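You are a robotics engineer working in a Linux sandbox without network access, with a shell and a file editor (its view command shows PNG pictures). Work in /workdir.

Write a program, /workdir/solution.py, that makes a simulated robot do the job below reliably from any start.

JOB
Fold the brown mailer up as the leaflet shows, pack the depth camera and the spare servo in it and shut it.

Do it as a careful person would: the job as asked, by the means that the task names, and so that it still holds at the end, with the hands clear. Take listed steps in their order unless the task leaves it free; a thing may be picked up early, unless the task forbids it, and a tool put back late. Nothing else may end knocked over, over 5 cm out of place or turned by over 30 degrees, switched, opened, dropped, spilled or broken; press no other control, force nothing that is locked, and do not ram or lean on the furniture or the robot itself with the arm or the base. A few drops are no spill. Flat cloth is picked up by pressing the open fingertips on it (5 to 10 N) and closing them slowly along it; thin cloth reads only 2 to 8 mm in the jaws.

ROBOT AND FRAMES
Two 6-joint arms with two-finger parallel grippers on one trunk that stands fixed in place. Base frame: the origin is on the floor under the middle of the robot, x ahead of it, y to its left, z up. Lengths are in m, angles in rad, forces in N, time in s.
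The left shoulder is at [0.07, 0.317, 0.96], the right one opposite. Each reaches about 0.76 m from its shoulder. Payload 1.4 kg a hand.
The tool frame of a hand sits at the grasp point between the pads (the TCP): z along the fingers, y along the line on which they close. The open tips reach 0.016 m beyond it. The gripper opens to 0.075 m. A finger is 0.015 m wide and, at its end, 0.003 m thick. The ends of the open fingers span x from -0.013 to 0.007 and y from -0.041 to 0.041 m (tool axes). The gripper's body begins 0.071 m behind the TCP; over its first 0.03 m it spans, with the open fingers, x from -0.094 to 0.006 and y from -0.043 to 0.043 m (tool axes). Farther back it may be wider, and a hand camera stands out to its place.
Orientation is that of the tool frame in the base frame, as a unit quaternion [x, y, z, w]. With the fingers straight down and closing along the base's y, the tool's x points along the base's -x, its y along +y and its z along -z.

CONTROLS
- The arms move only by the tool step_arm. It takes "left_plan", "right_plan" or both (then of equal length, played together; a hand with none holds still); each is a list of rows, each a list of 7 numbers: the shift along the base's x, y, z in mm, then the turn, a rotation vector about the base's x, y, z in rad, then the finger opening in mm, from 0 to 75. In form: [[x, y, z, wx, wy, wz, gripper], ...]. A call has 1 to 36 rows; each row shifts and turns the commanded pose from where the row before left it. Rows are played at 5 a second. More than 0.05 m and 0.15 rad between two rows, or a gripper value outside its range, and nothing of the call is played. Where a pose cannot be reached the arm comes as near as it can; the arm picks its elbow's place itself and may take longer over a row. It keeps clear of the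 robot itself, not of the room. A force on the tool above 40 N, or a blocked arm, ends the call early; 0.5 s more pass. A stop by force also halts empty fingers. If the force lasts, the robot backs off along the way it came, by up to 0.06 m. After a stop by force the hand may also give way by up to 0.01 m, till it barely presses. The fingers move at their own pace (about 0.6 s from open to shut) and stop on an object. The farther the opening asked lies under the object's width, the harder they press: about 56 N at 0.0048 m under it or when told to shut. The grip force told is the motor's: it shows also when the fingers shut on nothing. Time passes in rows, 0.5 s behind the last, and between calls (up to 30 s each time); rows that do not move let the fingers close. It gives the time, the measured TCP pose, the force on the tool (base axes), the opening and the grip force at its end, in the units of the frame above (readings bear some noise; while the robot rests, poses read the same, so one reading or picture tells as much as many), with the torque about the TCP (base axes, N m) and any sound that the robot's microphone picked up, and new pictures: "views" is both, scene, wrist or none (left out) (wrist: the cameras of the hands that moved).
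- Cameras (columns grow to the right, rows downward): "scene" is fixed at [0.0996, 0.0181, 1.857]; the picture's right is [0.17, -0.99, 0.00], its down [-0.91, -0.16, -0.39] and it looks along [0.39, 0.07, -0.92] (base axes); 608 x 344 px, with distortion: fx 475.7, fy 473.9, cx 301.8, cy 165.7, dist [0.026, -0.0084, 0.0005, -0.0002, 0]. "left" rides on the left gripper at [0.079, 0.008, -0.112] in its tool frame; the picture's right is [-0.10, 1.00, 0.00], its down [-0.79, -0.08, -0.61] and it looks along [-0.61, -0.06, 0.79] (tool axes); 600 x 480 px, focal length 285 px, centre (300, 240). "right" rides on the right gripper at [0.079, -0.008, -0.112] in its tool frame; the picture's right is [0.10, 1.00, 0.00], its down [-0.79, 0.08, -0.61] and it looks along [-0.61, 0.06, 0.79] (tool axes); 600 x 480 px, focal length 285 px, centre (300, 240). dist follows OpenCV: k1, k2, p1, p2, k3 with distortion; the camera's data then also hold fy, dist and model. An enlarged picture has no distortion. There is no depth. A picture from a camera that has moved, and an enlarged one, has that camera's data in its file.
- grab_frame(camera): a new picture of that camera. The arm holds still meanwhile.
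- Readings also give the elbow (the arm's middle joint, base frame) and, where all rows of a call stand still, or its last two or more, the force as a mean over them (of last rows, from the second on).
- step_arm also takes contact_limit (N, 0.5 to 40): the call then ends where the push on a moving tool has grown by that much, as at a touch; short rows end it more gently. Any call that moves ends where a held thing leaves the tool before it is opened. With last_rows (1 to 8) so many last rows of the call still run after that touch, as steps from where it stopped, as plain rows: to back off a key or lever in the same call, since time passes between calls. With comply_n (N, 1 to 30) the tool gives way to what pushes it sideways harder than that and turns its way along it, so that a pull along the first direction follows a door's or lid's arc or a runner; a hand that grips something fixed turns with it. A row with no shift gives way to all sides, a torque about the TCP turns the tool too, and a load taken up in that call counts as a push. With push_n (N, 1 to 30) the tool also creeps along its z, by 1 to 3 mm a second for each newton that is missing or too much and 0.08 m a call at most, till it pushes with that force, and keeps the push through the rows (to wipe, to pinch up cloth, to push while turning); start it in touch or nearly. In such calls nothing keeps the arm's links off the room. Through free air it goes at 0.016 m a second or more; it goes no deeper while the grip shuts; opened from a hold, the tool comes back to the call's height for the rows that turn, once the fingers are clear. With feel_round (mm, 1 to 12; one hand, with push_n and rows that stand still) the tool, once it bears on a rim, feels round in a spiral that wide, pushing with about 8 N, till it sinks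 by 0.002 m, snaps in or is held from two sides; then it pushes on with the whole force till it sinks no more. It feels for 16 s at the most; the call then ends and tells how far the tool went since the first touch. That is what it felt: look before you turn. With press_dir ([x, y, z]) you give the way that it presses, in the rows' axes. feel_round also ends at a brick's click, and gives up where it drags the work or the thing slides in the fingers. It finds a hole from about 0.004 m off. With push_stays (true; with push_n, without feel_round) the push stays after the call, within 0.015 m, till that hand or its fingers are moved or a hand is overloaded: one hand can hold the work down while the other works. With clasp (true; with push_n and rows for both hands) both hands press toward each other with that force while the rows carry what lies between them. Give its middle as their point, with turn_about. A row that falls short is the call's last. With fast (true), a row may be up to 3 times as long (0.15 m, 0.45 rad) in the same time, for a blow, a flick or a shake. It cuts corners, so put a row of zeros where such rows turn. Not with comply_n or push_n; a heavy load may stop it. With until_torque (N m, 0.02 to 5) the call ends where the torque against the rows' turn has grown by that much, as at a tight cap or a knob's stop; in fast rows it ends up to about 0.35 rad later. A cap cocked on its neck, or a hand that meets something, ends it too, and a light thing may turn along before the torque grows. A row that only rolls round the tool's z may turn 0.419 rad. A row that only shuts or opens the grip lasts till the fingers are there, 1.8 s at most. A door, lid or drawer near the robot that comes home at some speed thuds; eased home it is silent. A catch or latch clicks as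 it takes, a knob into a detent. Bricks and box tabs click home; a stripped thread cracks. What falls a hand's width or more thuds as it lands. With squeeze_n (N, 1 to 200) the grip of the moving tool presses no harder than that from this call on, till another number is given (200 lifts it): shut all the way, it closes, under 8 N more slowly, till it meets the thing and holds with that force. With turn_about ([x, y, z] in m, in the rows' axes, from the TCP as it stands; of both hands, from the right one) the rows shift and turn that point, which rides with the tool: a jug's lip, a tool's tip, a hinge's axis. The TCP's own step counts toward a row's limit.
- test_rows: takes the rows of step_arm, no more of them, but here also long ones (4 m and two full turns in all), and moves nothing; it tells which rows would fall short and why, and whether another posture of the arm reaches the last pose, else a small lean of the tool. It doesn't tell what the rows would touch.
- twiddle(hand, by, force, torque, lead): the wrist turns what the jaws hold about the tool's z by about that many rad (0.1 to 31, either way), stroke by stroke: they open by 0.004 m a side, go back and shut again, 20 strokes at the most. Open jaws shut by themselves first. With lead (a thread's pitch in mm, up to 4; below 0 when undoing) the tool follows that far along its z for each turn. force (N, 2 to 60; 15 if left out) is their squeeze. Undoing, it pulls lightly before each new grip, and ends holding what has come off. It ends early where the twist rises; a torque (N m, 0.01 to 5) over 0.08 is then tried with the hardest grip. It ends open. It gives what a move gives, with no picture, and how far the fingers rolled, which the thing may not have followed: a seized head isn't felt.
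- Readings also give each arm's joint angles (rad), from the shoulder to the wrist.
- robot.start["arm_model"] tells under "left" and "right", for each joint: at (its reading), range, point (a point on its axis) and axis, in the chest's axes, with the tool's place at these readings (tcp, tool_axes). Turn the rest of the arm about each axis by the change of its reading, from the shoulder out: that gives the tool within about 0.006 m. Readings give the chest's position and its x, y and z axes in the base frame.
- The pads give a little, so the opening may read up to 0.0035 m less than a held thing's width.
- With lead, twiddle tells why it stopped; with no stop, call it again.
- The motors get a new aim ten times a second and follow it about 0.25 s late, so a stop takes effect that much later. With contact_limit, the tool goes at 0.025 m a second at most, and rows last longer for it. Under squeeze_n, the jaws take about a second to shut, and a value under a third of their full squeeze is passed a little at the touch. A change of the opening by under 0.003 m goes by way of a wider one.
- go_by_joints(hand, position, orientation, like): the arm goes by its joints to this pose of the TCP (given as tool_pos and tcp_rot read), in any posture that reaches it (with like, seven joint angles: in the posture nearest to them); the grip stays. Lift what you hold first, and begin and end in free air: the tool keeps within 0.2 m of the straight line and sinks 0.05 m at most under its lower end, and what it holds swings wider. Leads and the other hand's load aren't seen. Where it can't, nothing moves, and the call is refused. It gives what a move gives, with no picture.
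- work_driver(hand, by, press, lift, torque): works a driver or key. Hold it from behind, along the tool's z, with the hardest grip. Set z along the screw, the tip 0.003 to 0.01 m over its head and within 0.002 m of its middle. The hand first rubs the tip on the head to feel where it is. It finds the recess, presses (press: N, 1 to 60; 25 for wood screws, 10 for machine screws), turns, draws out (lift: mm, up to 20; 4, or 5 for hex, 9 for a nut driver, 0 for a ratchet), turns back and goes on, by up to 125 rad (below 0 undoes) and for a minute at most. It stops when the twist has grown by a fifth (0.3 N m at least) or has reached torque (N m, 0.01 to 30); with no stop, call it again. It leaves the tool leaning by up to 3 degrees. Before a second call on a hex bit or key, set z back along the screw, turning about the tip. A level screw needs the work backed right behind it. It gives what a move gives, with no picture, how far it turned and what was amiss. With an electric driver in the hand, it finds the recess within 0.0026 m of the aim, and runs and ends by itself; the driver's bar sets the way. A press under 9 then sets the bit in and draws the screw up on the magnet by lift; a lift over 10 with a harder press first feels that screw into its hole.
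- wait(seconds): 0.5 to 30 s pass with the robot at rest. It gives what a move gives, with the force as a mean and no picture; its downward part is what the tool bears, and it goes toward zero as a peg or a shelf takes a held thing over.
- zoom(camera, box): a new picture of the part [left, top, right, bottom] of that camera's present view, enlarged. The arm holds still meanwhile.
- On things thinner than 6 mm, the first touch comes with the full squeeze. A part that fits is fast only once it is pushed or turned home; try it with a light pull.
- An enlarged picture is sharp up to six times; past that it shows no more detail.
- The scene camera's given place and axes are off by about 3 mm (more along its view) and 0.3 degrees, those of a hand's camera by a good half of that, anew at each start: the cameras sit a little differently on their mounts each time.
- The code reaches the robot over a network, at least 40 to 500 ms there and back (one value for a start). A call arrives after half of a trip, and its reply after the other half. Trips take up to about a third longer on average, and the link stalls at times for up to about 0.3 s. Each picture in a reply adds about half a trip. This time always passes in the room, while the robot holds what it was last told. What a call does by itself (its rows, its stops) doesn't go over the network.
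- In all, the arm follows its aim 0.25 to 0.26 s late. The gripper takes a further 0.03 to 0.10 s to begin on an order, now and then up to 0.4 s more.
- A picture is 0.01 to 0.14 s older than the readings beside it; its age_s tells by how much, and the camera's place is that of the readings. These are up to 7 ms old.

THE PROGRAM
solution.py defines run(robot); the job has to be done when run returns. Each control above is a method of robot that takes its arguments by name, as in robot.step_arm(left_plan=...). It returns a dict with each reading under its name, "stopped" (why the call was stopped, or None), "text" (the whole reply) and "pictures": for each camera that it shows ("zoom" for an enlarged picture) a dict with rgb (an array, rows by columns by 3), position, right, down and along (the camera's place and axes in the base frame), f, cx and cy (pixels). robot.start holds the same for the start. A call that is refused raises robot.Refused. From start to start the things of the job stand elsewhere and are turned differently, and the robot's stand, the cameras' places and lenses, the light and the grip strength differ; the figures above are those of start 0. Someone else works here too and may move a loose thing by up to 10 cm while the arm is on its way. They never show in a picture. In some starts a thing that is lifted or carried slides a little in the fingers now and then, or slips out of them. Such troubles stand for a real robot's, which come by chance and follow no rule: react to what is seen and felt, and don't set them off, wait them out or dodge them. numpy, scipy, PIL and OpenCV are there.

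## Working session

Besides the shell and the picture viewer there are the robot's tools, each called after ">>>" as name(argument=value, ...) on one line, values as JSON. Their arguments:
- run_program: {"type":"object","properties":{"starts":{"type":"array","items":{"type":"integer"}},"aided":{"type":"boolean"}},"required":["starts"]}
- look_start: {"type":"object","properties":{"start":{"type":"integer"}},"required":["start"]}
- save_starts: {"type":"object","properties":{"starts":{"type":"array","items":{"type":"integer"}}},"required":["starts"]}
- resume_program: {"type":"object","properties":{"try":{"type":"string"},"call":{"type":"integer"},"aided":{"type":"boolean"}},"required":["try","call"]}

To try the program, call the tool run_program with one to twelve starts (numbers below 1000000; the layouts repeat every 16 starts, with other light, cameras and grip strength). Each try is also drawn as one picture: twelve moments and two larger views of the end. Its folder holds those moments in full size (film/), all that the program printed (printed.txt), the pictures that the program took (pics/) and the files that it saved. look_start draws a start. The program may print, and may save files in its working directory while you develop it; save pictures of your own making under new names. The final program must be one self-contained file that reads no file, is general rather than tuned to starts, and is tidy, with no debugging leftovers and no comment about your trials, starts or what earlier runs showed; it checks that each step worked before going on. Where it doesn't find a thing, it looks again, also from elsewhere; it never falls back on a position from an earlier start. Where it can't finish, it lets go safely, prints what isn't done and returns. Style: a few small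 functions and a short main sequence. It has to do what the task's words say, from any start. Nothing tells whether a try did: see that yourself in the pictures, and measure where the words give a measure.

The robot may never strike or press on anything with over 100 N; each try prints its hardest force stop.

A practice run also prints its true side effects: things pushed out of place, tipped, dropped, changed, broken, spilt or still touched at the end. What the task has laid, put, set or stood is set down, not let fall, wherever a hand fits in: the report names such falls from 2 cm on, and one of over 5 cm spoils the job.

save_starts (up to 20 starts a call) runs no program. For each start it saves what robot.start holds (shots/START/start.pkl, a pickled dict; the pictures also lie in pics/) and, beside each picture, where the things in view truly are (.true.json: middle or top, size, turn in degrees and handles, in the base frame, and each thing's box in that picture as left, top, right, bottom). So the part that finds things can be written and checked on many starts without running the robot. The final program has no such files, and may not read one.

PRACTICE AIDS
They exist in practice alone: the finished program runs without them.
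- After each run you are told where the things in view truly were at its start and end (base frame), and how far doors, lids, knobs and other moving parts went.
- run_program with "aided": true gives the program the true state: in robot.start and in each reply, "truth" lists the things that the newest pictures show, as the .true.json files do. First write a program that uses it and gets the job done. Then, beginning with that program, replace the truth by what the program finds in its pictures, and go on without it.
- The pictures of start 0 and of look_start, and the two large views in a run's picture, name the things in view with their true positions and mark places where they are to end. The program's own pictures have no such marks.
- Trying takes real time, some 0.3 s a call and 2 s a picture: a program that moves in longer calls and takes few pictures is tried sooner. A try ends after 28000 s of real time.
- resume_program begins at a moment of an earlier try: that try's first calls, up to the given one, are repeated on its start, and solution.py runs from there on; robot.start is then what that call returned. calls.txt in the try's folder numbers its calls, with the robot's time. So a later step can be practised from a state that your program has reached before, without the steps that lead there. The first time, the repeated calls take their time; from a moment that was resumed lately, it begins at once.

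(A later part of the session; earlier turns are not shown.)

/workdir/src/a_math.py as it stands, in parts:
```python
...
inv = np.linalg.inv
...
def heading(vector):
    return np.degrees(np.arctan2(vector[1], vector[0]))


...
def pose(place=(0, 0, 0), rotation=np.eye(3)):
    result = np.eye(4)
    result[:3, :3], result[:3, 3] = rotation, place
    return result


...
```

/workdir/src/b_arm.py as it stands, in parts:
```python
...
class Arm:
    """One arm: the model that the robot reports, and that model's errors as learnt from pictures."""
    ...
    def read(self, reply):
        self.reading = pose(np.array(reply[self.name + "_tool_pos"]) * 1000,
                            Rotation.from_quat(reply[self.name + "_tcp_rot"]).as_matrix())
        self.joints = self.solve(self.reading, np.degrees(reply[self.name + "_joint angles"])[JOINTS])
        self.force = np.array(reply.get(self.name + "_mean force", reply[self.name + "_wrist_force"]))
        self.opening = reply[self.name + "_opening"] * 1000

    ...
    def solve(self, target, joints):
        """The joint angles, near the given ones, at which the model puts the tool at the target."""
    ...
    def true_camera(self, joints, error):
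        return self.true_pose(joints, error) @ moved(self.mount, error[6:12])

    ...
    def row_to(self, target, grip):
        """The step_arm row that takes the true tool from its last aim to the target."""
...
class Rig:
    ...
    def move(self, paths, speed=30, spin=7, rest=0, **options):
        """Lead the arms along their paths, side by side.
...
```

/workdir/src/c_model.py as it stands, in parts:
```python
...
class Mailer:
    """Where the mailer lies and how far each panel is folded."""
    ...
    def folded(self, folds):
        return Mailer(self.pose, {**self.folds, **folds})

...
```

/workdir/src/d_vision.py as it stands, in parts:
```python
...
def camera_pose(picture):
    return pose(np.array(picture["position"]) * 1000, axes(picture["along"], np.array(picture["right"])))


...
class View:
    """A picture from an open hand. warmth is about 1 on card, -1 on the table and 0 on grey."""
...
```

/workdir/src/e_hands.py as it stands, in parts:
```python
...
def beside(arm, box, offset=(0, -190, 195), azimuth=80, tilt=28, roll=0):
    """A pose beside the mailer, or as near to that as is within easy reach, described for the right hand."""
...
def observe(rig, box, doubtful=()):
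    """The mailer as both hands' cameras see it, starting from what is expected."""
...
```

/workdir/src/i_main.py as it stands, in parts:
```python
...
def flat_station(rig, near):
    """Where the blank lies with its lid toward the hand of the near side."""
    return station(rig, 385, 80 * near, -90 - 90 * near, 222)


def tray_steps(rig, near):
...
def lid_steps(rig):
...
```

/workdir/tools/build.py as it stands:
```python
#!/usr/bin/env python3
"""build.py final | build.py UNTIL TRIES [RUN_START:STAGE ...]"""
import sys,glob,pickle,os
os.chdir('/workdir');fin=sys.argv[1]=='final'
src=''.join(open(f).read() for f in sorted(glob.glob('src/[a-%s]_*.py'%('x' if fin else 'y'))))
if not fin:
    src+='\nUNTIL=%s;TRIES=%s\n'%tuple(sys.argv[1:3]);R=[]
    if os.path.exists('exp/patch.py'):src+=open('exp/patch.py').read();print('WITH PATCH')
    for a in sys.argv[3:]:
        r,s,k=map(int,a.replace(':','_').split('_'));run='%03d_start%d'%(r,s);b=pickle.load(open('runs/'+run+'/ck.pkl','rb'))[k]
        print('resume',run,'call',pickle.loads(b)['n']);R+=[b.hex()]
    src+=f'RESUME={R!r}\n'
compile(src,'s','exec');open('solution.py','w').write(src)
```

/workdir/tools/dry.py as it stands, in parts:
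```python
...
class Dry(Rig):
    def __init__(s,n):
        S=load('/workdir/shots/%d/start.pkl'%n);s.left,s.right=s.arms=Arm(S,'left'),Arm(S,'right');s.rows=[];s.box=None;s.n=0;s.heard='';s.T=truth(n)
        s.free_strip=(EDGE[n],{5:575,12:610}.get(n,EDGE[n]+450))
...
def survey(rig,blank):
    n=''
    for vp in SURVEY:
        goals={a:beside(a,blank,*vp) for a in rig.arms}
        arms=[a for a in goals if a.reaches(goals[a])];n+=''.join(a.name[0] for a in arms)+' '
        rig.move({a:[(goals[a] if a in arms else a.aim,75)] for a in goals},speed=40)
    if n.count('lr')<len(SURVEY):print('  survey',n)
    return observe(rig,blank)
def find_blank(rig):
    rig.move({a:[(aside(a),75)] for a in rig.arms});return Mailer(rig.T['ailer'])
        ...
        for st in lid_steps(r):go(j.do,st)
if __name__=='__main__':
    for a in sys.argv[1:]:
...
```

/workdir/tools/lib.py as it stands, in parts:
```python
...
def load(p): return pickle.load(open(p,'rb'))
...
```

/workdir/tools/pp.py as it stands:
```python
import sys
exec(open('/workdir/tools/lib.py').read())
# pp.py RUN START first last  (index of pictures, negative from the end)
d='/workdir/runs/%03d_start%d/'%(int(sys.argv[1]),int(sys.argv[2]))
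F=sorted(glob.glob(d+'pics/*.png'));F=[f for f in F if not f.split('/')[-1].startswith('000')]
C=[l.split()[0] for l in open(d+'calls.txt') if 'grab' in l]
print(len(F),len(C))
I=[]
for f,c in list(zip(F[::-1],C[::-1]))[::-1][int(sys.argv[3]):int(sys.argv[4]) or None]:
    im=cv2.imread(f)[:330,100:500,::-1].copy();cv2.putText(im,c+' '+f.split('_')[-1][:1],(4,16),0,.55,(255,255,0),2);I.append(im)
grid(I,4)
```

View /workdir/v/b.png

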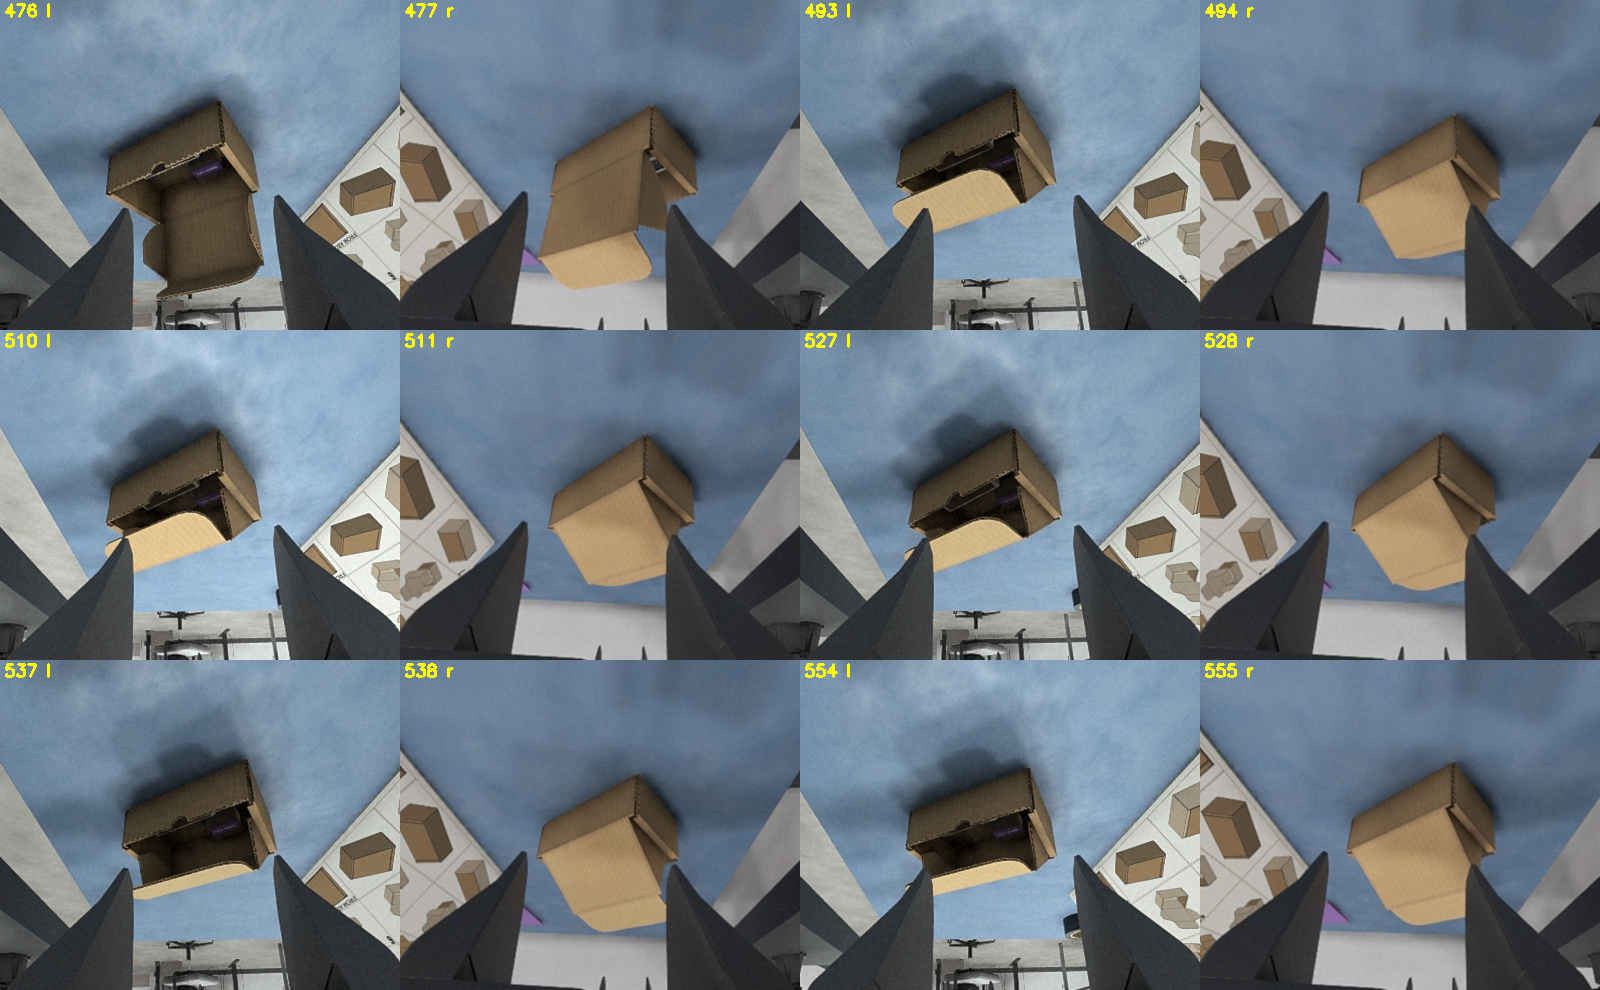

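View /workdir/v/a.png

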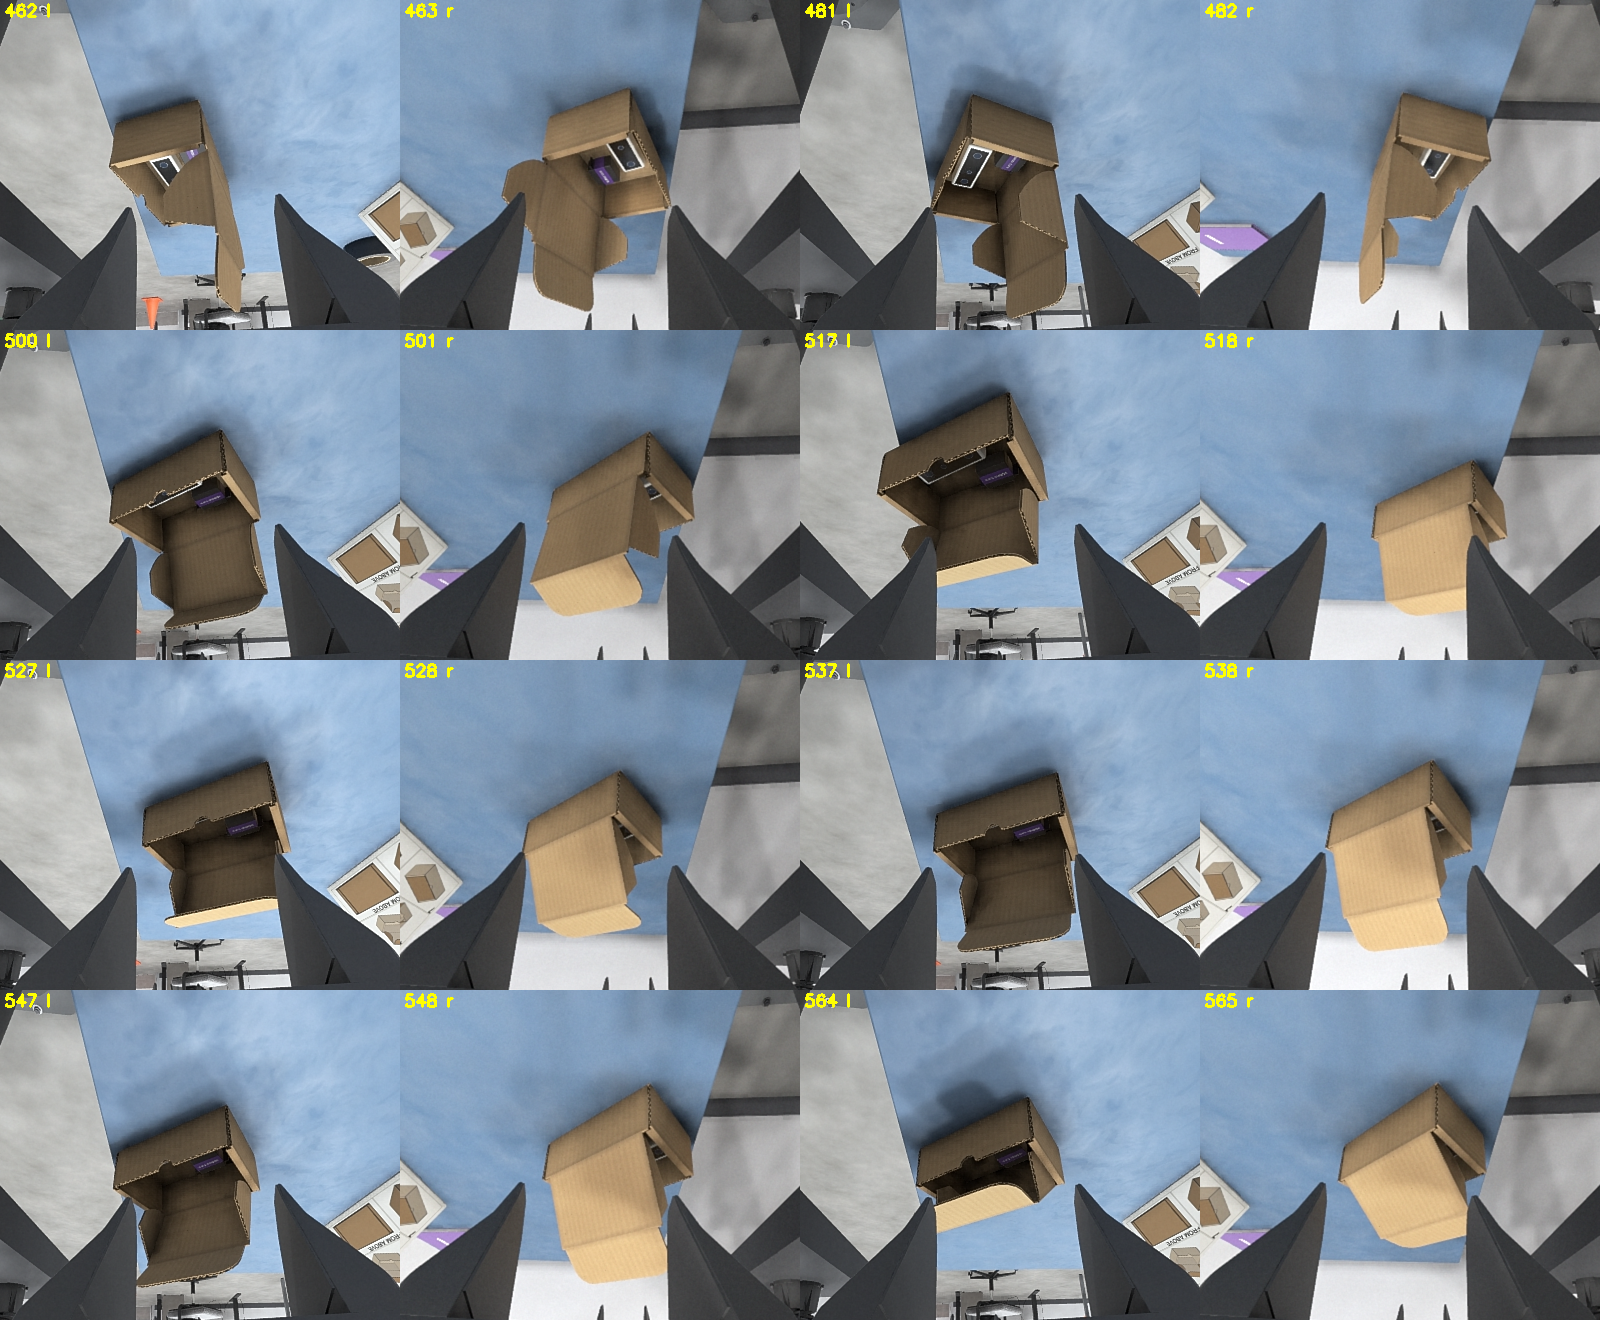

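```bash
cd /workdir && cat runs/065_start106/pics/531_right.json | head -c 900; echo; cat > tools/reck.py <<'E'
# reck.py RUN START CALL STAGE : rebuild a checkpoint of a final-build try from its pictures (CALL = second grab of an observe)
exec(open('/workdir/tools/lib.py').read())
def pics(d):
    F=sorted(f for f in glob.glob(d+'pics/*.png') if not f.split('/')[-1].startswith('000'))
    C=[l.split() for l in open(d+'calls.txt') if 'grab' in l]
    return [dict(n=int(c[0]),t=float(c[1]),arm=f.split('_')[-1][:-4],f=f) for f,c in zip(F,C)]
def picture(p):
    j=json.load(open(p['f'][:-3]+'json'));j=j.get('camera',j) if isinstance(j.get('camera'),dict) else j
    return {**j,'rgb':cv2.imread(p['f'])[:,:,::-1].copy()}
class Re(Rig):
    def __init__(s,run,start):
        s.d='/workdir/runs/%03d_start%d/'%(run,start);S=load('/workdir/shots/%d/start.pkl'%start)
        s.left,s.right=s.arms=Arm(S,'left'),Arm(S,'right');s.P=pics(s.d);s.i=0;s.surveys=[];s.free_strip=(0,0);s.box=None;s.heard=''
    def play(s,rows,o):
        for a in rows:
            for r in rows[a]:a.row_to(*r)
            a.joints=a.aim_joints;a.opening=a.grip
    def goto(s,n): s.i=[p['n'] for p in s.P].index(n)
    def look(s,a):
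        p=s.P[s.i];assert p['arm']==a.name,p;s.i+=1;pic=picture(p)
        a.reading=camera_pose(pic)@inv(a.mount);a.joints=a.solve(a.reading,a.aim_joints)
        return View(pic,a.true_camera(a.joints,a.error),a.pose)
    def calibrate(s,second=True):
        s.near=1 if survey(s,find_blank(s)).pose[0,0]<0 else -1
        if not second:return
        P=s.P
        for i in range(s.i+2,len(P)):
            if P[i]['arm']=='left' and P[i+1]['n']==P[i]['n']+1 and P[i+11]['n']-P[i]['n']<=19 and P[i+2]['n']-P[i]['n']==3:break
        s.i=i;s.move({a:[beside(a,Mailer(flat_station(s,s.near)))] for a in s.arms});survey(s,observe(s,Mailer(flat_station(s,s.near))))
if __name__=='__main__':
    run,start,call,k=map(int,sys.argv[1:5]);r=Re(run,start);r.calibrate();steps=[None,None,*tray_steps(r,r.near),None,None,*lid_steps(r)];M=Mailer(np.eye(4))
    for st in steps[:k+1]:
        if st:
            M=M.folded({n:u for n,(_,u) in st.folds.items()});M.pose=st.arguments[-1] if isinstance(st.arguments[-1],np.ndarray) else st.station
    r.goto(call-1);B=observe(r,M,[n for n,(l,_) in (steps[k].folds.items() if steps[k] else ()) if l is not None])
    print(r.free_strip,B.pose[:2,3],heading(B.pose[:,0]),{n:round(float(v)) for n,v in B.folds.items() if type(n) is str or n[0]=='wing'});[print(a.error) for a in r.arms]
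    f=r.d+'ck.pkl';ck=load(f) if os.path.exists(f) else {}
    ck[k]=pickle.dumps(dict(k=k,n=call,t=r.P[r.i-1]['t'],arms=[a.__dict__ for a in r.arms],strip=r.free_strip,box=(B.pose,B.folds),near=r.near,A={}));pickle.dump(ck,open(f,'wb'))
E
```

```text
{"position": [0.392, -0.3185, 1.0153], "right": [-0.9935, 0.0389, -0.1069], "down": [-0.0806, 0.4218, 0.903], "along": [0.0802, 0.9058, -0.4159], "f": 284.6, "cx": 300.0, "cy": 240.0, "age_s": 0.095}
```

>>> save_starts(starts=[106,107,109])

```text
shots/106: start.pkl, pics/000_scene.true.json, pics/000_right.true.json, pics/000_left.true.json
shots/107: start.pkl, pics/000_scene.true.json, pics/000_right.true.json, pics/000_left.true.json
shots/109: start.pkl, pics/000_scene.true.json, pics/000_right.true.json, pics/000_left.true.json
```

```bash
cd /workdir && python3 tools/reck.py 65 106 477 16; python3 tools/reck.py 65 107 501 16; for s in 55 71; do tail -19 runs/064_start$s/moves.txt | cut -c1-130; done
```

```text
(np.int64(190), np.int64(640)) [392.6  11.8] -143.499999999855 {'front': 90, 'back': 85, 'lid': 1, 'flap': 64, ('wing', -1): 92, ('wing', 1): 92}
[-0.  -0.5  0.2  2.6  2.3  0.4  0.2 -0.9  0.5 -0.1 -0.1  0.   2.7 -1.5 -2.5  0.1 -0.6  0. ]
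[ 0.3 -0.2  0.  -0.1 -1.   3.8 -1.4  0.9 -1.3  0.2 -0.  -0.  -2.7  1.5 -0.3 -0.3 -0.7  0.1]
(np.int64(285), np.int64(745)) [393.6  11.9] -143.499999999855 {'front': 89, 'back': 82, 'lid': 0, 'flap': 64, ('wing', -1): 92, ('wing', 1): 92}
[ 0.2 -0.4  0.3  2.9  1.5  1.4  0.3 -1.8 -1.7 -0.   0.2  0.   2.4 -3.5 -2.1 -0.1 -0.6 -0.1]
[ 0.4 -0.3 -0.2  2.1  1.5 -0.3 -2.   0.8  1.2  0.  -0.1 -0.  -2.4  3.5 -2.2 -0.2 -0.4  0.2]
526 shut_lid r(-4 82 93)g72.0
527 tuck_in l(-4 24 198)
528 tuck_in l(-4 -18 138) r(-3 52 90)g70.0 B=91 flap=97 lid=20
529 tuck_in l(-3 -33 106) r(-3 34 83)g70.0 flap=108 lid=38
530 tuck_in l(-1 -40 87) r(-6 29 79)g70.0 flap=110 lid=49
531 tuck_in l(-1 -46 73) r(-6 24 75)g70.0 flap=107 lid=59
532 tuck_in l(-2 -50 59) r(-7 22 72)g70.0 flap=103 lid=67
533 tuck_in r(-6 23 69)g70.0 d(-1 -2 0) flap=102 lid=72
534 tuck_in l(-4 -79 127)
535 shut_lid r(-6 22 62)g70.0 flap=93 lid=86
536 insist r(-6 23 61)g70.0 flap=91 lid=88
537 insist r(-4 26 58)g70.0 d(2 1 0) flap=88 lid=91
538 insist r(-4 26 58)g70.0
539 shut_lid r(36 36 124)g70.0
540 observe l(-109 -163 192) r(105 152 196)
542  see (392 13 -144) e(3 1 0) mf0.01 lid=94/91 flap=93/88 B=91/91
543 _ l(-110 -163 192)
543 == 17 shut the lid t=1410
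end t=1410
545 shut_lid r(-5 87 96)g72.0
546 tuck_in l(-2 33 204)
547 tuck_in l(-5 -13 139) r(-5 57 92)g70.0 B=91 flap=100 lid=16
548 tuck_in l(-2 -32 103) r(-5 40 84)g69.8 flap=111 lid=34
549 tuck_in l(-2 -39 86) r(-7 34 82)g70.0 flap=113 lid=45
550 tuck_in l(-1 -42 73) r(-8 31 78)g70.0 lid=54
551 tuck_in l(-2 -48 58) r(-8 28 74)g70.0 flap=106 lid=64
552 tuck_in r(-7 28 72)g70.0 flap=105 lid=69
553 tuck_in l(-4 -73 131) flap=102
554 shut_lid r(-7 26 64)g70.0 flap=94 lid=84
555 insist r(-6 27 62)g70.0 flap=93 lid=86
556 insist r(-3 29 60)g70.0 flap=90 lid=89
557 insist r(0 29 58)g70.0 flap=88 lid=91
558 shut_lid r(39 40 127)g70.0
559 observe l(-109 -152 196) r(112 154 198)
561  see (398 15 -142) e(4 0 -0) mf0.00 lid=95/91 flap=93/88 B=92/91 F=90/85
562 _ l(-109 -152 196)
562 == 17 shut the lid t=1291
end t=1291
```

```bash
cd /workdir && python3 tools/build.py 17 1 65_106:16 65_107:16
```

```text
resume 065_start106 call 477
resume 065_start107 call 501
```

>>> resume_program(try="065_start106", call=477, aided=true)

```text
start 106: the program ran to its end; ended at 1176 s after 19 calls; force stops 1, the hardest at 40 N; side effects: none; picture: runs/067_start106/film.png
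truly, at the start (base frame, m): brown mailer middle [0.469, -0.038, 0.741], turned 53.0 degrees; depth camera middle [0.36, -0.398, 0.749], turned 92.0 degrees; brown mailer inside top [0.466, -0.036, 0.743], turned 53.0 degrees; spare servo middle [0.381, 0.384, 0.75], turned 139.0 degrees; brown mailer left inner wall middle [0.36, -0.182, 0.741], turned to -0.0 degrees (shut 90.0, open 0.0); brown mailer left wall top middle [0.38, -0.156, 0.741], turned to -0.0 degrees (shut 90.0, open 0.0); brown mailer left outer wall middle [0.4, -0.129, 0.741], turned to -0.0 degrees (shut 90.0, open 0.0); brown mailer left back ear middle [0.343, -0.071, 0.741], turned to 0.0 degrees (shut 90.0, open 0.0); brown mailer left front ear middle [0.471, -0.169, 0.741], turned to -0.0 degrees (shut 90.0, open 0.0); brown mailer tuck flap middle [0.278, 0.106, 0.741], turned to -0.0 degrees (shut 90.0, open 0.0); brown mailer lid middle [0.339, 0.06, 0.741], turned to -0.0 degrees (shut 90.0, open 0.0); brown mailer left lid wing middle [0.283, -0.015, 0.741], turned to 0.0 degrees (shut 90.0, open 0.0); brown mailer back wall middle [0.403, 0.011, 0.741], turned to -0.0 degrees (shut 90.0, open 0.0); brown mailer front wall middle [0.534, -0.087, 0.741], turned to 0.0 degrees (shut 90.0, open 0.0); brown mailer right lid wing middle [0.396, 0.135, 0.741], turned to 0.0 degrees (shut 90.0, open 0.0); brown mailer right back ear middle [0.467, 0.092, 0.741], turned to 0.0 degrees (shut 90.0, open 0.0)
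truly, at the end (base frame, m): brown mailer middle [0.4, 0.024, 0.741], turned -143.0 degrees; depth camera middle [0.375, 0.031, 0.752], turned -143.0 degrees; brown mailer inside top [0.403, 0.021, 0.743], turned -143.0 degrees; spare servo middle [0.439, 0.02, 0.753], turned -143.0 degrees; brown mailer tuck flap middle [0.369, 0.066, 0.858], turned to 56.0 degrees (shut 90.0, open 0.0); brown mailer left lid wing middle [0.457, 0.069, 0.817], turned to 88.9 degrees (shut 90.0, open 0.0); brown mailer left wall top middle [0.464, 0.072, 0.802], turned to 91.1 degrees (shut 90.0, open 0.0); brown mailer left front ear middle [0.445, 0.098, 0.773], turned to 89.4 degrees (shut 90.0, open 0.0); brown mailer lid middle [0.407, 0.014, 0.834], turned to 49.1 degrees (shut 90.0, open 0.0); brown mailer front wall middle [0.367, 0.067, 0.771], turned to 83.8 degrees (shut 90.0, open 0.0); brown mailer right lid wing middle [0.341, -0.018, 0.817], turned to 89.8 degrees (shut 90.0, open 0.0); brown mailer left outer wall middle [0.467, 0.074, 0.772], turned to 89.5 degrees (shut 90.0, open 0.0); brown mailer right wall top middle [0.336, -0.025, 0.802], turned to 91.0 degrees (shut 90.0, open 0.0); brown mailer back wall middle [0.431, -0.017, 0.772], turned to 91.3 degrees (shut 90.0, open 0.0); brown mailer right outer wall middle [0.334, -0.027, 0.772], turned to 89.5 degrees (shut 90.0, open 0.0); brown mailer right inner wall middle [0.339, -0.022, 0.773], turned to 88.3 degrees (shut 90.0, open 0.0)
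truly, parts that move: brown mailer left inner wall turns from 90 (shut) to 0 (open) degrees: -0 at the start, -0 to 111.7 on the way, 88.2 at the end; brown mailer left wall top turns from 90 (shut) to 0 (open) degrees: -0 at the start, -0.1 to 94.3 on the way, 91.1 at the end; brown mailer left outer wall turns from 90 (shut) to 0 (open) degrees: -0 at the start, -0 to 90.9 on the way, 89.5 at the end; brown mailer left back ear turns from 90 (shut) to 0 (open) degrees: 0 at the start, -13.7 to 160.5 on the way, 89.5 at the end; brown mailer left front ear turns from 90 (shut) to 0 (open) degrees: -0 at the start, -26.5 to 166.4 on the way, 89.4 at the end; brown mailer tuck flap turns from 90 (shut) to 0 (open) degrees: -0 at the start, -0 to 122.9 on the way, 56 at the end; brown mailer lid turns from 90 (shut) to 0 (open) degrees: -0 at the start, -22.4 to 80.8 on the way, 49.1 at the end; brown mailer left lid wing turns from 90 (shut) to 0 (open) degrees: 0 at the start, -0.3 to 158.1 on the way, 88.9 at the end
```

>>> resume_program(try="065_start107", call=501, aided=true)

```text
start 107: the program ran to its end; ended at 1281 s after 19 calls; force stops 0; side effects: none; picture: runs/068_start107/film.png
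truly, at the start (base frame, m): brown mailer middle [0.416, -0.017, 0.741], turned -96.0 degrees; depth camera middle [0.358, -0.314, 0.749], turned -64.0 degrees; brown mailer inside top [0.42, -0.017, 0.743], turned -96.0 degrees; spare servo middle [0.383, 0.296, 0.75], turned 124.0 degrees; brown mailer right front ear middle [0.325, -0.11, 0.741], turned to -0.0 degrees (shut 90.0, open 0.0); brown mailer right wall top middle [0.401, -0.164, 0.741], turned to -0.0 degrees (shut 90.0, open 0.0); brown mailer right outer wall middle [0.404, -0.13, 0.741], turned to -0.0 degrees (shut 90.0, open 0.0); brown mailer right inner wall middle [0.397, -0.196, 0.741], turned to -0.0 degrees (shut 90.0, open 0.0); brown mailer front wall middle [0.335, -0.008, 0.741], turned to 0.0 degrees (shut 90.0, open 0.0); brown mailer left front ear middle [0.347, 0.094, 0.741], turned to -0.0 degrees (shut 90.0, open 0.0); brown mailer right back ear middle [0.486, -0.127, 0.741], turned to 0.0 degrees (shut 90.0, open 0.0); brown mailer back wall middle [0.498, -0.025, 0.741], turned to -0.0 degrees (shut 90.0, open 0.0); brown mailer left outer wall middle [0.429, 0.097, 0.741], turned to -0.0 degrees (shut 90.0, open 0.0); brown mailer left wall top middle [0.432, 0.13, 0.741], turned to -0.0 degrees (shut 90.0, open 0.0); brown mailer left inner wall middle [0.436, 0.163, 0.741], turned to -0.0 degrees (shut 90.0, open 0.0); brown mailer right lid wing middle [0.568, -0.128, 0.741], turned to 0.0 degrees (shut 90.0, open 0.0)
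truly, at the end (base frame, m): brown mailer middle [0.377, 0.061, 0.741], turned -150.0 degrees; depth camera middle [0.355, 0.071, 0.752], turned 33.0 degrees; brown mailer inside top [0.379, 0.058, 0.743], turned -150.0 degrees; spare servo middle [0.415, 0.052, 0.753], turned -150.0 degrees; brown mailer tuck flap middle [0.38, 0.056, 0.907], turned to 64.0 degrees (shut 90.0, open 0.0); brown mailer left lid wing middle [0.451, 0.082, 0.847], turned to 84.0 degrees (shut 90.0, open 0.0); brown mailer left wall top middle [0.447, 0.101, 0.803], turned to 89.9 degrees (shut 90.0, open 0.0); brown mailer left front ear middle [0.431, 0.128, 0.772], turned to 89.4 degrees (shut 90.0, open 0.0); brown mailer lid middle [0.398, 0.026, 0.852], turned to 9.7 degrees (shut 90.0, open 0.0); brown mailer front wall middle [0.35, 0.108, 0.772], turned to 86.1 degrees (shut 90.0, open 0.0); brown mailer left outer wall middle [0.449, 0.103, 0.772], turned to 89.5 degrees (shut 90.0, open 0.0); brown mailer right lid wing middle [0.325, 0.009, 0.847], turned to 91.6 degrees (shut 90.0, open 0.0); brown mailer right wall top middle [0.308, 0.021, 0.803], turned to 88.7 degrees (shut 90.0, open 0.0); brown mailer back wall middle [0.403, 0.017, 0.772], turned to 91.2 degrees (shut 90.0, open 0.0); brown mailer right inner wall middle [0.311, 0.023, 0.773], turned to 90.6 degrees (shut 90.0, open 0.0); brown mailer right outer wall middle [0.305, 0.019, 0.772], turned to 89.5 degrees (shut 90.0, open 0.0)
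truly, parts that move: brown mailer right front ear turns from 90 (shut) to 0 (open) degrees: -0 at the start, -13.4 to 163.9 on the way, 89.4 at the end; brown mailer right wall top turns from 90 (shut) to 0 (open) degrees: -0 at the start, -0.1 to 91.1 on the way, 88.7 at the end; brown mailer right outer wall turns from 90 (shut) to 0 (open) degrees: -0 at the start, -0.2 to 92.2 on the way, 89.5 at the end; brown mailer right inner wall turns from 90 (shut) to 0 (open) degrees: -0 at the start, -0 to 114.7 on the way, 90.6 at the end; brown mailer front wall turns from 90 (shut) to 0 (open) degrees: 0 at the start, 0 to 141.3 on the way, 86.1 at the end; brown mailer left front ear turns from 90 (shut) to 0 (open) degrees: -0 at the start, -13.4 to 163.8 on the way, 89.4 at the end; brown mailer right back ear turns from 90 (shut) to 0 (open) degrees: 0 at the start, -6.7 to 155.9 on the way, 89.5 at the end; brown mailer back wall turns from 90 (shut) to 0 (open) degrees: -0 at the start, -0.2 to 139.1 on the way, 91.2 at the end
```

```bash
cd /workdir; cat runs/066_*/moves.txt runs/067_*/moves.txt | cut -c1-200
```

```text
478 shut_lid r(3 80 91)g69.4 B=86 LB=89 Li=88 Lt=91 Lw=83 RB=89 Ri=88 Ro=90 Rt=91 Rw=90 flap=62
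479 tuck_in l(3 34 203)
480 tuck_in l(3 -30 135) r(4 44 91)g69.4 B=91 F=87 flap=104 lid=16
481 tuck_in l(4 -39 108) r(4 30 86)g69.7 d(-0 -4 1) flap=116 lid=28
482 tuck_in l(9 -39 86) r(3 35 89)g69.7 d(-3 -11 1) LF=89 RF=89 flap=118
483 tuck_in l(9 -48 68) r(2 28 84)g69.7 Lw=88 flap=117 lid=42
484 tuck_in l(11 -46 56) r(4 25 83)g69.7 d(-3 -1 0) flap=120 lid=49
485 tuck_in r(3 23 80)F(-1 2 7)g69.7 flap=123 lid=55
486 tuck_in l(13 -73 123) d(-4 -1 -1) F=84 flap=63
487 shut_lid r(6 25 68)g69.7 lid=77
488 insist r(7 27 67)g69.7 lid=79
489 insist r(8 27 66)g69.7 flap=59 lid=80
490 insist r(9 28 65)g69.9 flap=56
491 shut_lid r(54 45 126)g69.4 d(4 -0 0) lid=49
492 observe l(-96 -146 195) r(125 159 197)g73.4 Lo=90
496  see (391 32 -142) e(-9 8 1) mf0.05 lid=76/49 flap=32/56 B=70/91
496 GIVE UP at 17 shut the lid
end t=1176cat: 'runs/066_*/moves.txt': No such file or directory
```

```bash
cd /workdir; cat runs/068_*/moves.txt | cut -c1-200; for d in runs/064_* runs/061_*; do echo -n "${d#runs/} "; awk '/== 13/{f=1} f&&/see|==/{printf "%s|", ($2=="see")? $9 : ""} f&&!/see/{for(i=1;i<=NF;i++) if($i~/^[LR]w=/ && substr($i,4)+0>60 ) printf "%s ", $i} /== 16/{exit}' $d/moves.txt | sed 's/w=//g; s/||/|/g'; echo; done
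```

```text
502 shut_lid r(11 90 92)g70.1 B=84 LB=89 Li=90 Lt=90 Lw=83 RB=89 Ri=90 Ro=90 Rt=89 Rw=92 flap=62 lid=-2
503 tuck_in l(12 45 204)
504 tuck_in l(7 -23 136) r(11 48 97)g70.1 B=91 F=86 flap=108 lid=13
505 tuck_in l(11 -46 104) r(12 32 91)g70.1 LF=89 flap=111 lid=27
506 tuck_in l(13 -35 90) r(11 37 91)g70.1 d(-4 -12 1) RF=89 flap=123
507 tuck_in l(15 -30 73) r(7 45 88)g70.1 d(-0 -9 -2)
508 tuck_in l(16 -16 63) r(10 61 76)g69.8 d(-0 -14 -1) flap=131 lid=24
509 tuck_in r(7 69 74)g69.8 d(1 -9 -2) flap=128 lid=14
510 tuck_in l(17 -33 132) d(1 -3 -1) flap=70
511 shut_lid r(7 77 66)g69.8 d(-0 -8 -1) flap=73 lid=10
512 insist r(6 77 64)g69.8
513 insist r(7 77 58)g69.8 lid=9
514 insist r(7 77 57)g69.8
515 shut_lid r(50 98 131)g70.1
516 observe l(-77 -116 199) r(107 221 203) Lo=90 flap=64
520  see (362 62 -149) e(-15 1 0) mf0.01 lid=6/10 flap=64/64 B=94/91
520 GIVE UP at 17 shut the lid
end t=1280
064_start28 |L88 L149 L156 L91 mf0.00|R87 R153 R157 R92 mf0.01|L89 mf0.00|
064_start55 |L84 L153 L160 L94 mf0.00|R92 R155 R162 R160 R94 mf0.01|mf0.01|
064_start56 |L84 L146 L152 L154 L90 mf0.00|R89 R160 R166 R97 mf0.01|L85 mf0.02|
064_start59 |L90 L162 L163 L95 mf0.00|R82 R146 R153 R156 R91 mf0.00|mf0.00|
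064_start60 |L85 L147 L156 L91 mf0.00|R94 R157 R160 R94 mf0.00|L86 mf0.00|
064_start66 |L93 L159 L161 L94 mf0.00|R88 R150 R156 R91 mf0.00|L86 mf0.00|
064_start71 |L81 L142 L148 L86 mf0.00|L102 L133 L160 L166 L98 mf0.00|R96 R159 R160 R94 mf0.01|mf0.01|
064_start82 |L85 L140 L149 L150 L88 mf0.00|R97 R160 R164 R96 mf0.00|L85 mf0.00|
061_start22 |L87 L144 L152 L89 mf0.00|R96 R160 R164 R161 R95 mf0.00|mf0.01|
061_start28 
061_start36 |L85 L146 L154 L151 L88 mf0.01|R94 R156 R93 mf0.01|L86 mf0.00|
061_start51 |L86 L154 L162 L161 L160 L93 mf0.01|R83 R151 R158 R157 R92 mf0.01|mf0.00|
061_start53 |L85 L148 L154 L153 L90 mf0.00|R94 R158 R160 R94 mf0.00|L86 mf0.00|
061_start57 |L83 L138 L146 L145 L85 mf0.00|L105 L128 L153 L157 L93 mf0.00|R88 R163 R161 R160 R93 mf0.00|mf0.00|
061_start58 |L89 L156 L161 L160 L94 mf0.01|R92 R156 R161 R160 R94 mf0.00|mf0.01|
061_start61 |L86 L151 L158 L92 mf0.00|R84 R153 R158 R92 mf0.00|L88 mf0.00|
061_start62 |L94 L161 L95 mf0.00|R84 R143 R150 R149 R87 mf0.00|L87 mf0.00|
061_start63 |L94 L159 L94 mf0.00|R82 R142 R151 R88 mf0.01|L92 mf0.00|
061_start64 |L88 L156 L159 L93 mf0.00|R89 R147 R154 R152 R88 mf0.00|mf0.00|
061_start65 |L88 L150 L157 L92 mf0.00|R93 R157 R160 R94 mf0.01|L86 mf0.01|
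```

```bash
cd /workdir && for d in runs/064_start56 runs/064_start66; do awk '/== 15/{f=1} f{print} /== 16/{exit}' $d/moves.txt | cut -c1-120; done; for d in runs/064_* runs/061_*; do awk '/== 15/{f=1} f&&/Lw=/&&!/see/{for(i=1;i<=NF;i++) if($i~/^Lw=/) printf "%s:%d:%s ", $2,$1-n,$i} /== 15/{n=$1} /== 16/{exit}' $d/moves.txt; done; echo; cat tools/plan.py
```

```text
459 == 15 fold the lid's wings t=1089
460 take r(74 -73 98)g29.9
461 take r(38 -67 39)g29.9
462 take r(37 -66 39)g2.5
463 fold_flap r(38 -67 38)F(2 0 13)g2.5
464 take l(-67 35 221)F(2 -6 -2)g44.8 r(38 -66 38)F(1 0 12)g2.5 Rt=91
465 take l(-19 39 185)g44.8 r(38 -67 38)F(1 -1 12)g2.5
466 take l(-19 42 185)g2.2 flap=8 lid=4
468 fold_flap l(-17 72 155)F(-6 -2 5)g2.2 r(38 -67 37)F(2 -0 12)g2.5 B=84 Lw=85 Ri=89 flap=107 lid=-21
469 fold_flap l(-18 19 175)g2.2 r(39 -67 37)F(2 -1 12)g2.5 tilt2 F=86 flap=63 lid=7
470 let_go l(-17 18 173)g25.0 r(38 -66 37)F(2 -0 12)g2.5 tilt2 lid=2
471 let_go l(-63 -17 191)g25.0 tilt1
472 carry r(43 -58 45)g2.5 d(1 36 -37) tilt3
473 carry r(42 -57 42)g2.5 tilt1
474 let_go r(43 -57 40)g29.5
475 let_go r(142 -67 198)g29.5
476 observe l(-94 -156 196) r(122 154 197)
478  see (390 14 -144) e(-9 -2 0) mf0.02 flap=63/62
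479 _ l(-94 -156 196)
479 == 16 fold the tuck flap t=1140
494 == 15 fold the lid's wings t=1197
495 take r(67 -52 99)g30.0
496 take r(30 -51 40)g30.0
497 take r(30 -49 40)g2.7
498 fold_flap r(31 -49 38)F(6 -2 13)g2.7 tilt1 F=87
499 take l(-74 42 223)F(2 -7 -1)g45.0 r(32 -48 38)F(5 -2 14)g2.7 tilt2
500 take l(-25 47 187)g45.0 r(32 -48 38)F(4 -3 13)g2.7 tilt2
501 take l(-25 47 187)g2.1 r(32 -48 38)F(4 -2 12)g2.7 tilt2 lid=-1
503 fold_flap l(-26 79 158)F(-5 -5 5)g2.1 r(31 -49 38)F(3 -0 13)g2.7 d(0 2 0) tilt1 B=84 Lt=92 Lw=86 Ri=88 Rt=92 flap=10
504 fold_flap l(-25 25 175)g2.1 tilt3 B=87 F=88 flap=65 lid=6
505 let_go l(-26 25 174)g25.1 tilt3 flap=63 lid=0
506 let_go l(-73 -10 188)g25.1 tilt3
507 carry r(27 -50 44)g2.7 d(-28 53 -36) tilt1 Li=88
508 carry r(28 -50 41)g2.7 d(0 2 -1) tilt1
509 let_go r(26 -49 40)g29.6
510 let_go r(122 -59 200)g29.6
511 observe l(-101 -157 198) r(130 152 195)
513  see (452 15 -143) e(7 4 1) mf0.00 flap=62/62 Li=97/88 Ri=97/88
514 _ l(-101 -157 198)
514 == 16 fold the tuck flap t=1251
fold_flap:9:Lw=89 fold_flap:9:Lw=85 fold_flap:9:Lw=86 fold_flap:9:Lw=86 fold_flap:9:Lw=85 fold_flap:9:Lw=86 fold_flap:9:Lw=86 fold_flap:9:Lw=88 fold_flap:9:Lw=87 fold_flap:9:Lw=92 fold_flap:9:Lw=86 
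exec(open('/workdir/tools/lib.py').read())
from scipy.spatial import cKDTree
DT=np.array([cv2.distanceTransform((~m).astype('u1'),cv2.DIST_L2,5)/2 for m in PANEL_MAPS])
def boxpts(lo,hi,s=9):
    g=np.stack(np.meshgrid(*[np.linspace(a,b,max(2,int((b-a)/s)+2)) for a,b in zip(lo,hi)]),-1).reshape(-1,3)
    return g[((g==lo)|(g==hi)).any(1)]
_C={}
def cloud(g):
    g=round(g)
    if g not in _C:
        P=[]
        for z in np.arange(16,-61,-4):
            x0=np.interp(-z,[-16,0,20,37,44,49],[-4,-20,-38,-58,-75,-93]);t=np.interp(-z,[-15,0,15,28,42],[2.5,4.5,8,15,32]);t=min(t,max(46-g/2,24))
            for x in np.linspace(x0,6.5,int((6.5-x0)/9)+2):
                for y in(g/2,g/2+t):P+=[(x,y,z),(x,-y,z)]
        P=[np.array(P),boxpts((-94,-43,-100),(6,43,-62),12),boxpts((0,-10,-128),(76,10,-112),12),boxpts((72,-20,-135),(98,20,-105),12)]
        P+=[np.array([(-44+r*cos(a),r*sin(a),z) for z,r in((-115,30),(-130,30),(-145,38),(-165,42),(-185,38),(-200,20)) for a in range(0,360,24)])]
        _C[g]=np.vstack(P)
    return _C[g]
def ori(az,tilt,roll=0):
    """fingers point toward azimuth az (box frame), tilt from vertical; roll 0: camera on the low/back side"""
    return axes([cos(az)*sin(tilt),sin(az)*sin(tilt),-cos(tilt)],np.array([-cos(az)*cos(tilt),-sin(az)*cos(tilt),-sin(tilt)]))@rotation(Z*roll)
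def H(p,R,at=(1,0,16)): return pose(p,R)@pose(-np.array(at,float))
def BOX(x0,y0=0,yaw=-90): return pose([x0,y0,740])@turn(Z,yaw)
def ik(T,side):
    """side -1 left. returns margins dict and arm points"""
    W=apply(T,(-44,0,-166));b=np.array([60,-side*300,960]);e=unit((W-b)*[1,1,0]);z=T[:3,2];l=np.cross(Z,e)
    u=unit(z-l*(z@l));p3=W-74*u;s=b+20*e;d=norm(p3-s)
    el=np.degrees(np.arctan2((p3-s)[2],(p3-s)@e));dd=min(d,515.9)
    up=el+np.degrees(np.arccos((264**2+dd**2-252**2)/(2*264*dd)));p2=s+264*(e*cos(up)+Z*sin(up))
    fe=np.degrees(np.arctan2((p3-p2)[2],(p3-p2)@e));j4=wrap(fe-np.degrees(np.arctan2(u[2],u@e))-13.8)
    a4=np.cross(u,l);j6=np.degrees(np.arctan2(np.cross(-a4,T[:3,0])@-z,-a4@T[:3,0]));j5=np.degrees(np.arcsin(z@l))
    pts=np.array([p2+(p3-p2)*t for t in np.linspace(0,1,8)]+[p3+a4*45,W+a4*55,W])
    return dict(reach=(505-d)/2,near=d-115,j4=88-abs(j4),j5=78-abs(j5),j6=118-abs(j6)),pts,(j4,j5,j6)
def pdist(M,P,names=None):
    out={}
    for i,(n,f) in enumerate(M.frames().items() if isinstance(M,Mailer) else M):
        q=(P-f[:3,3])@f[:3,:3];s=(q[:,:2]-MAP_ORIGIN)*2+.5;c=np.clip(s,0,(879,799))
        out[n]=np.hypot(DT[i,c[:,1].astype(int),c[:,0].astype(int)]+norm(s-c,axis=1)/2,np.maximum(abs(q[:,2]-1.5)-1.5,0))
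    return out
def margins(key,boxes,leaf=None):
    """key: (frames, {side:(T_box,grip,{panel:tiplen})})"""
    F,hands=key;m={};C={}
    def put(k,v): m[k]=min(m.get(k,1e9),v)
    for s,(T,g,touch) in hands.items():
        c=cloud(g);P=C[s]=apply(T,c);depth=16-c[:,2];h='LR'[s>0]
        scale=np.clip(depth/50,.35,1)
        for n,d in pdist(F,P).items():put(h+str(n).replace("'",'').replace(' ',''),((d-1)/scale)[depth>=abs(touch.get(n,0))].min())
        for n,f in F:
            if n==next(iter(touch),0) and g<5:put(h+'face',np.degrees(np.arcsin(-np.sign(touch[n])*f[:3,2]@T[:3,2]))+3)
        put(h+'table',(P[:,2]/scale)[depth>=30].min())
    for B in boxes:
        A={}
        for s,(T,g,touch) in hands.items():
            r,pts,_=ik(B@T,s);h='LR'[s>0];W=apply(B,C[s][::3]);A[s]=np.vstack([W,pts]),np.r_[np.zeros(len(W)),np.full(len(pts),36)]
            for k,v in r.items():put(h+k,v)
            for n,d in pdist(F,apply(inv(B),pts)).items():put(h+'wrist',d.min()-40)
            P,R=A[s];cam=np.r_[cloud(g)[::3,0]>20,np.zeros(len(pts),bool)];put(h+'body',(np.hypot(np.maximum(P[:,0]-150,0),np.maximum(P[:,2]-855,0))+np.minimum(np.maximum(P[:,0]-150,P[:,2]-855),0)-R-np.where(cam,14,30)).min());put(h+'base',np.hypot(W[:,0]-60,W[:,1]+s*300).min()-125)
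            if leaf:put(h+'leaf',(np.maximum((B[0,3]+leaf-P[:,0])*cos(25)+(P[:,2]-740)*sin(25),P[:,2]-960)-R).min())
        if len(A)==2:put('arms',(norm(A[1][0][:,None]-A[-1][0],axis=2)-A[1][1][:,None]-A[-1][1]).min()-15)
    return m
def FR(folds): return list(Mailer(np.eye(4),folds).frames().items())
def worst(keys,boxes,leaf=None,cut=-1e9):
    m={}
    for i,k in enumerate(keys):
        for n,v in margins(k,boxes,leaf).items():
            if v<m.get(n,(1e9,))[0]:m[n]=(v,i)
        if min(m.values())[0]<cut:break
    return sorted((v,n,i) for n,(v,i) in m.items())
def fmt(w,n=5): return ' '.join('%s@%d=%.0f'%(k,i,v) for v,k,i in w[:n])
def search(make,lo,hi,boxes,leaf=None,n=300,top=3,seed=0,it=120):
    rng=np.random.default_rng(seed);lo,hi=np.array(lo,float),np.array(hi,float)
    def f(x,cut=-1e9):
        w=worst(make(*x),boxes,leaf,cut);return -3*np.log(sum(np.exp(-v/3) for v,_,_ in w)),w
    R=[];cut=-1e9
    for _ in range(n):
        x=rng.uniform(lo,hi);R.append((*f(x,cut),x));R=sorted(R,key=lambda r:-r[0])[:top]
        if len(R)==top:cut=R[-1][0]
    for s,w,x in R:
        for k in range(it):
            y=np.clip(x+rng.normal(size=len(x))*(hi-lo)*.08*(1-k/it*.85)*(rng.random(len(x))<.6),lo,hi);s2,w2=f(y,s)
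            if s2>s:s,w,x=s2,w2,y
        print(x.round(),fmt(w,6))
def draw(key,eye=(150,-600,400),size=420,B=None):
    F,hands=key;eye=np.array(eye,float);C=inv(pose(eye,axes(np.array([0,20,70])-eye,np.cross(np.array([0,20,70])-eye,Z+1e-3*Y))));im=np.full((size,size,3),(120,150,190),np.uint8);items=[]
    pj=lambda P:(lambda q:(q[:,:2]/q[:,2:]*size*1.45+size/2,q[:,2]))(apply(C,P))
    for i,(n,f) in enumerate(F):
        r,c=np.nonzero(PANEL_MAPS[i,::3,::3]);u,d=pj(apply(f,np.c_[c*1.5+MAP_ORIGIN[0],r*1.5+MAP_ORIGIN[1],0*r+1.5]))
        e=cv2.erode(PANEL_MAPS[i,::3,::3].astype('u1'),np.ones((3,3)))[r,c]
        items.append((u,d,np.outer(.4+.6*e,np.array([230,190,140])*(.65+.35*abs(f[:3,2]@unit([.3,.5,.8]))))))
    for s,(T,g,_) in hands.items():
        u,d=pj(apply(T,cloud(g)));items.append((u,d,np.tile([200,0,0] if s>0 else [0,90,0],(len(d),1))))
    u,d,c=map(np.concatenate,zip(*items));o=np.argsort(-d);u=u[o].astype(int).clip(0,size-2)
    u=(u[:,None]+np.array([(0,0),(0,1),(1,0),(1,1)])).reshape(-1,2);im[u[:,1],u[:,0]]=np.repeat(c[o],4,0)
    return im
def on(folds,panel,p): return apply(Mailer(np.eye(4),folds).frames()[panel],p)
def polish(make,x,spread,boxes,leaf=None,it=400,seed=0,bias={}):
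    rng=np.random.default_rng(seed);x=np.array(x,float).ravel();spread=np.array(spread,float).ravel()
    def f(x,cut=-1e9):
        w=worst(make(*x),boxes,leaf,cut-max([0,*bias.values()]));return -3*np.log(sum(np.exp(-(v+bias.get(n,0))/3) for v,n,_ in w)),w
    s,w=f(x);print('start',fmt(w,6))
    for k in range(it):
        y=x+rng.normal(size=len(x))*spread*(1-k/it*.8)*(rng.random(len(x))<max(.25,2.5/len(x)));s2,w2=f(y,s)
        if s2>s+.01:s,w,x=s2,w2,y
    print([int(v) for v in x.round()],fmt(w,7));return x
def kk(t,ts,A): return [np.interp(t,ts,c) for c in np.reshape(A,(len(ts),-1)).T]
```

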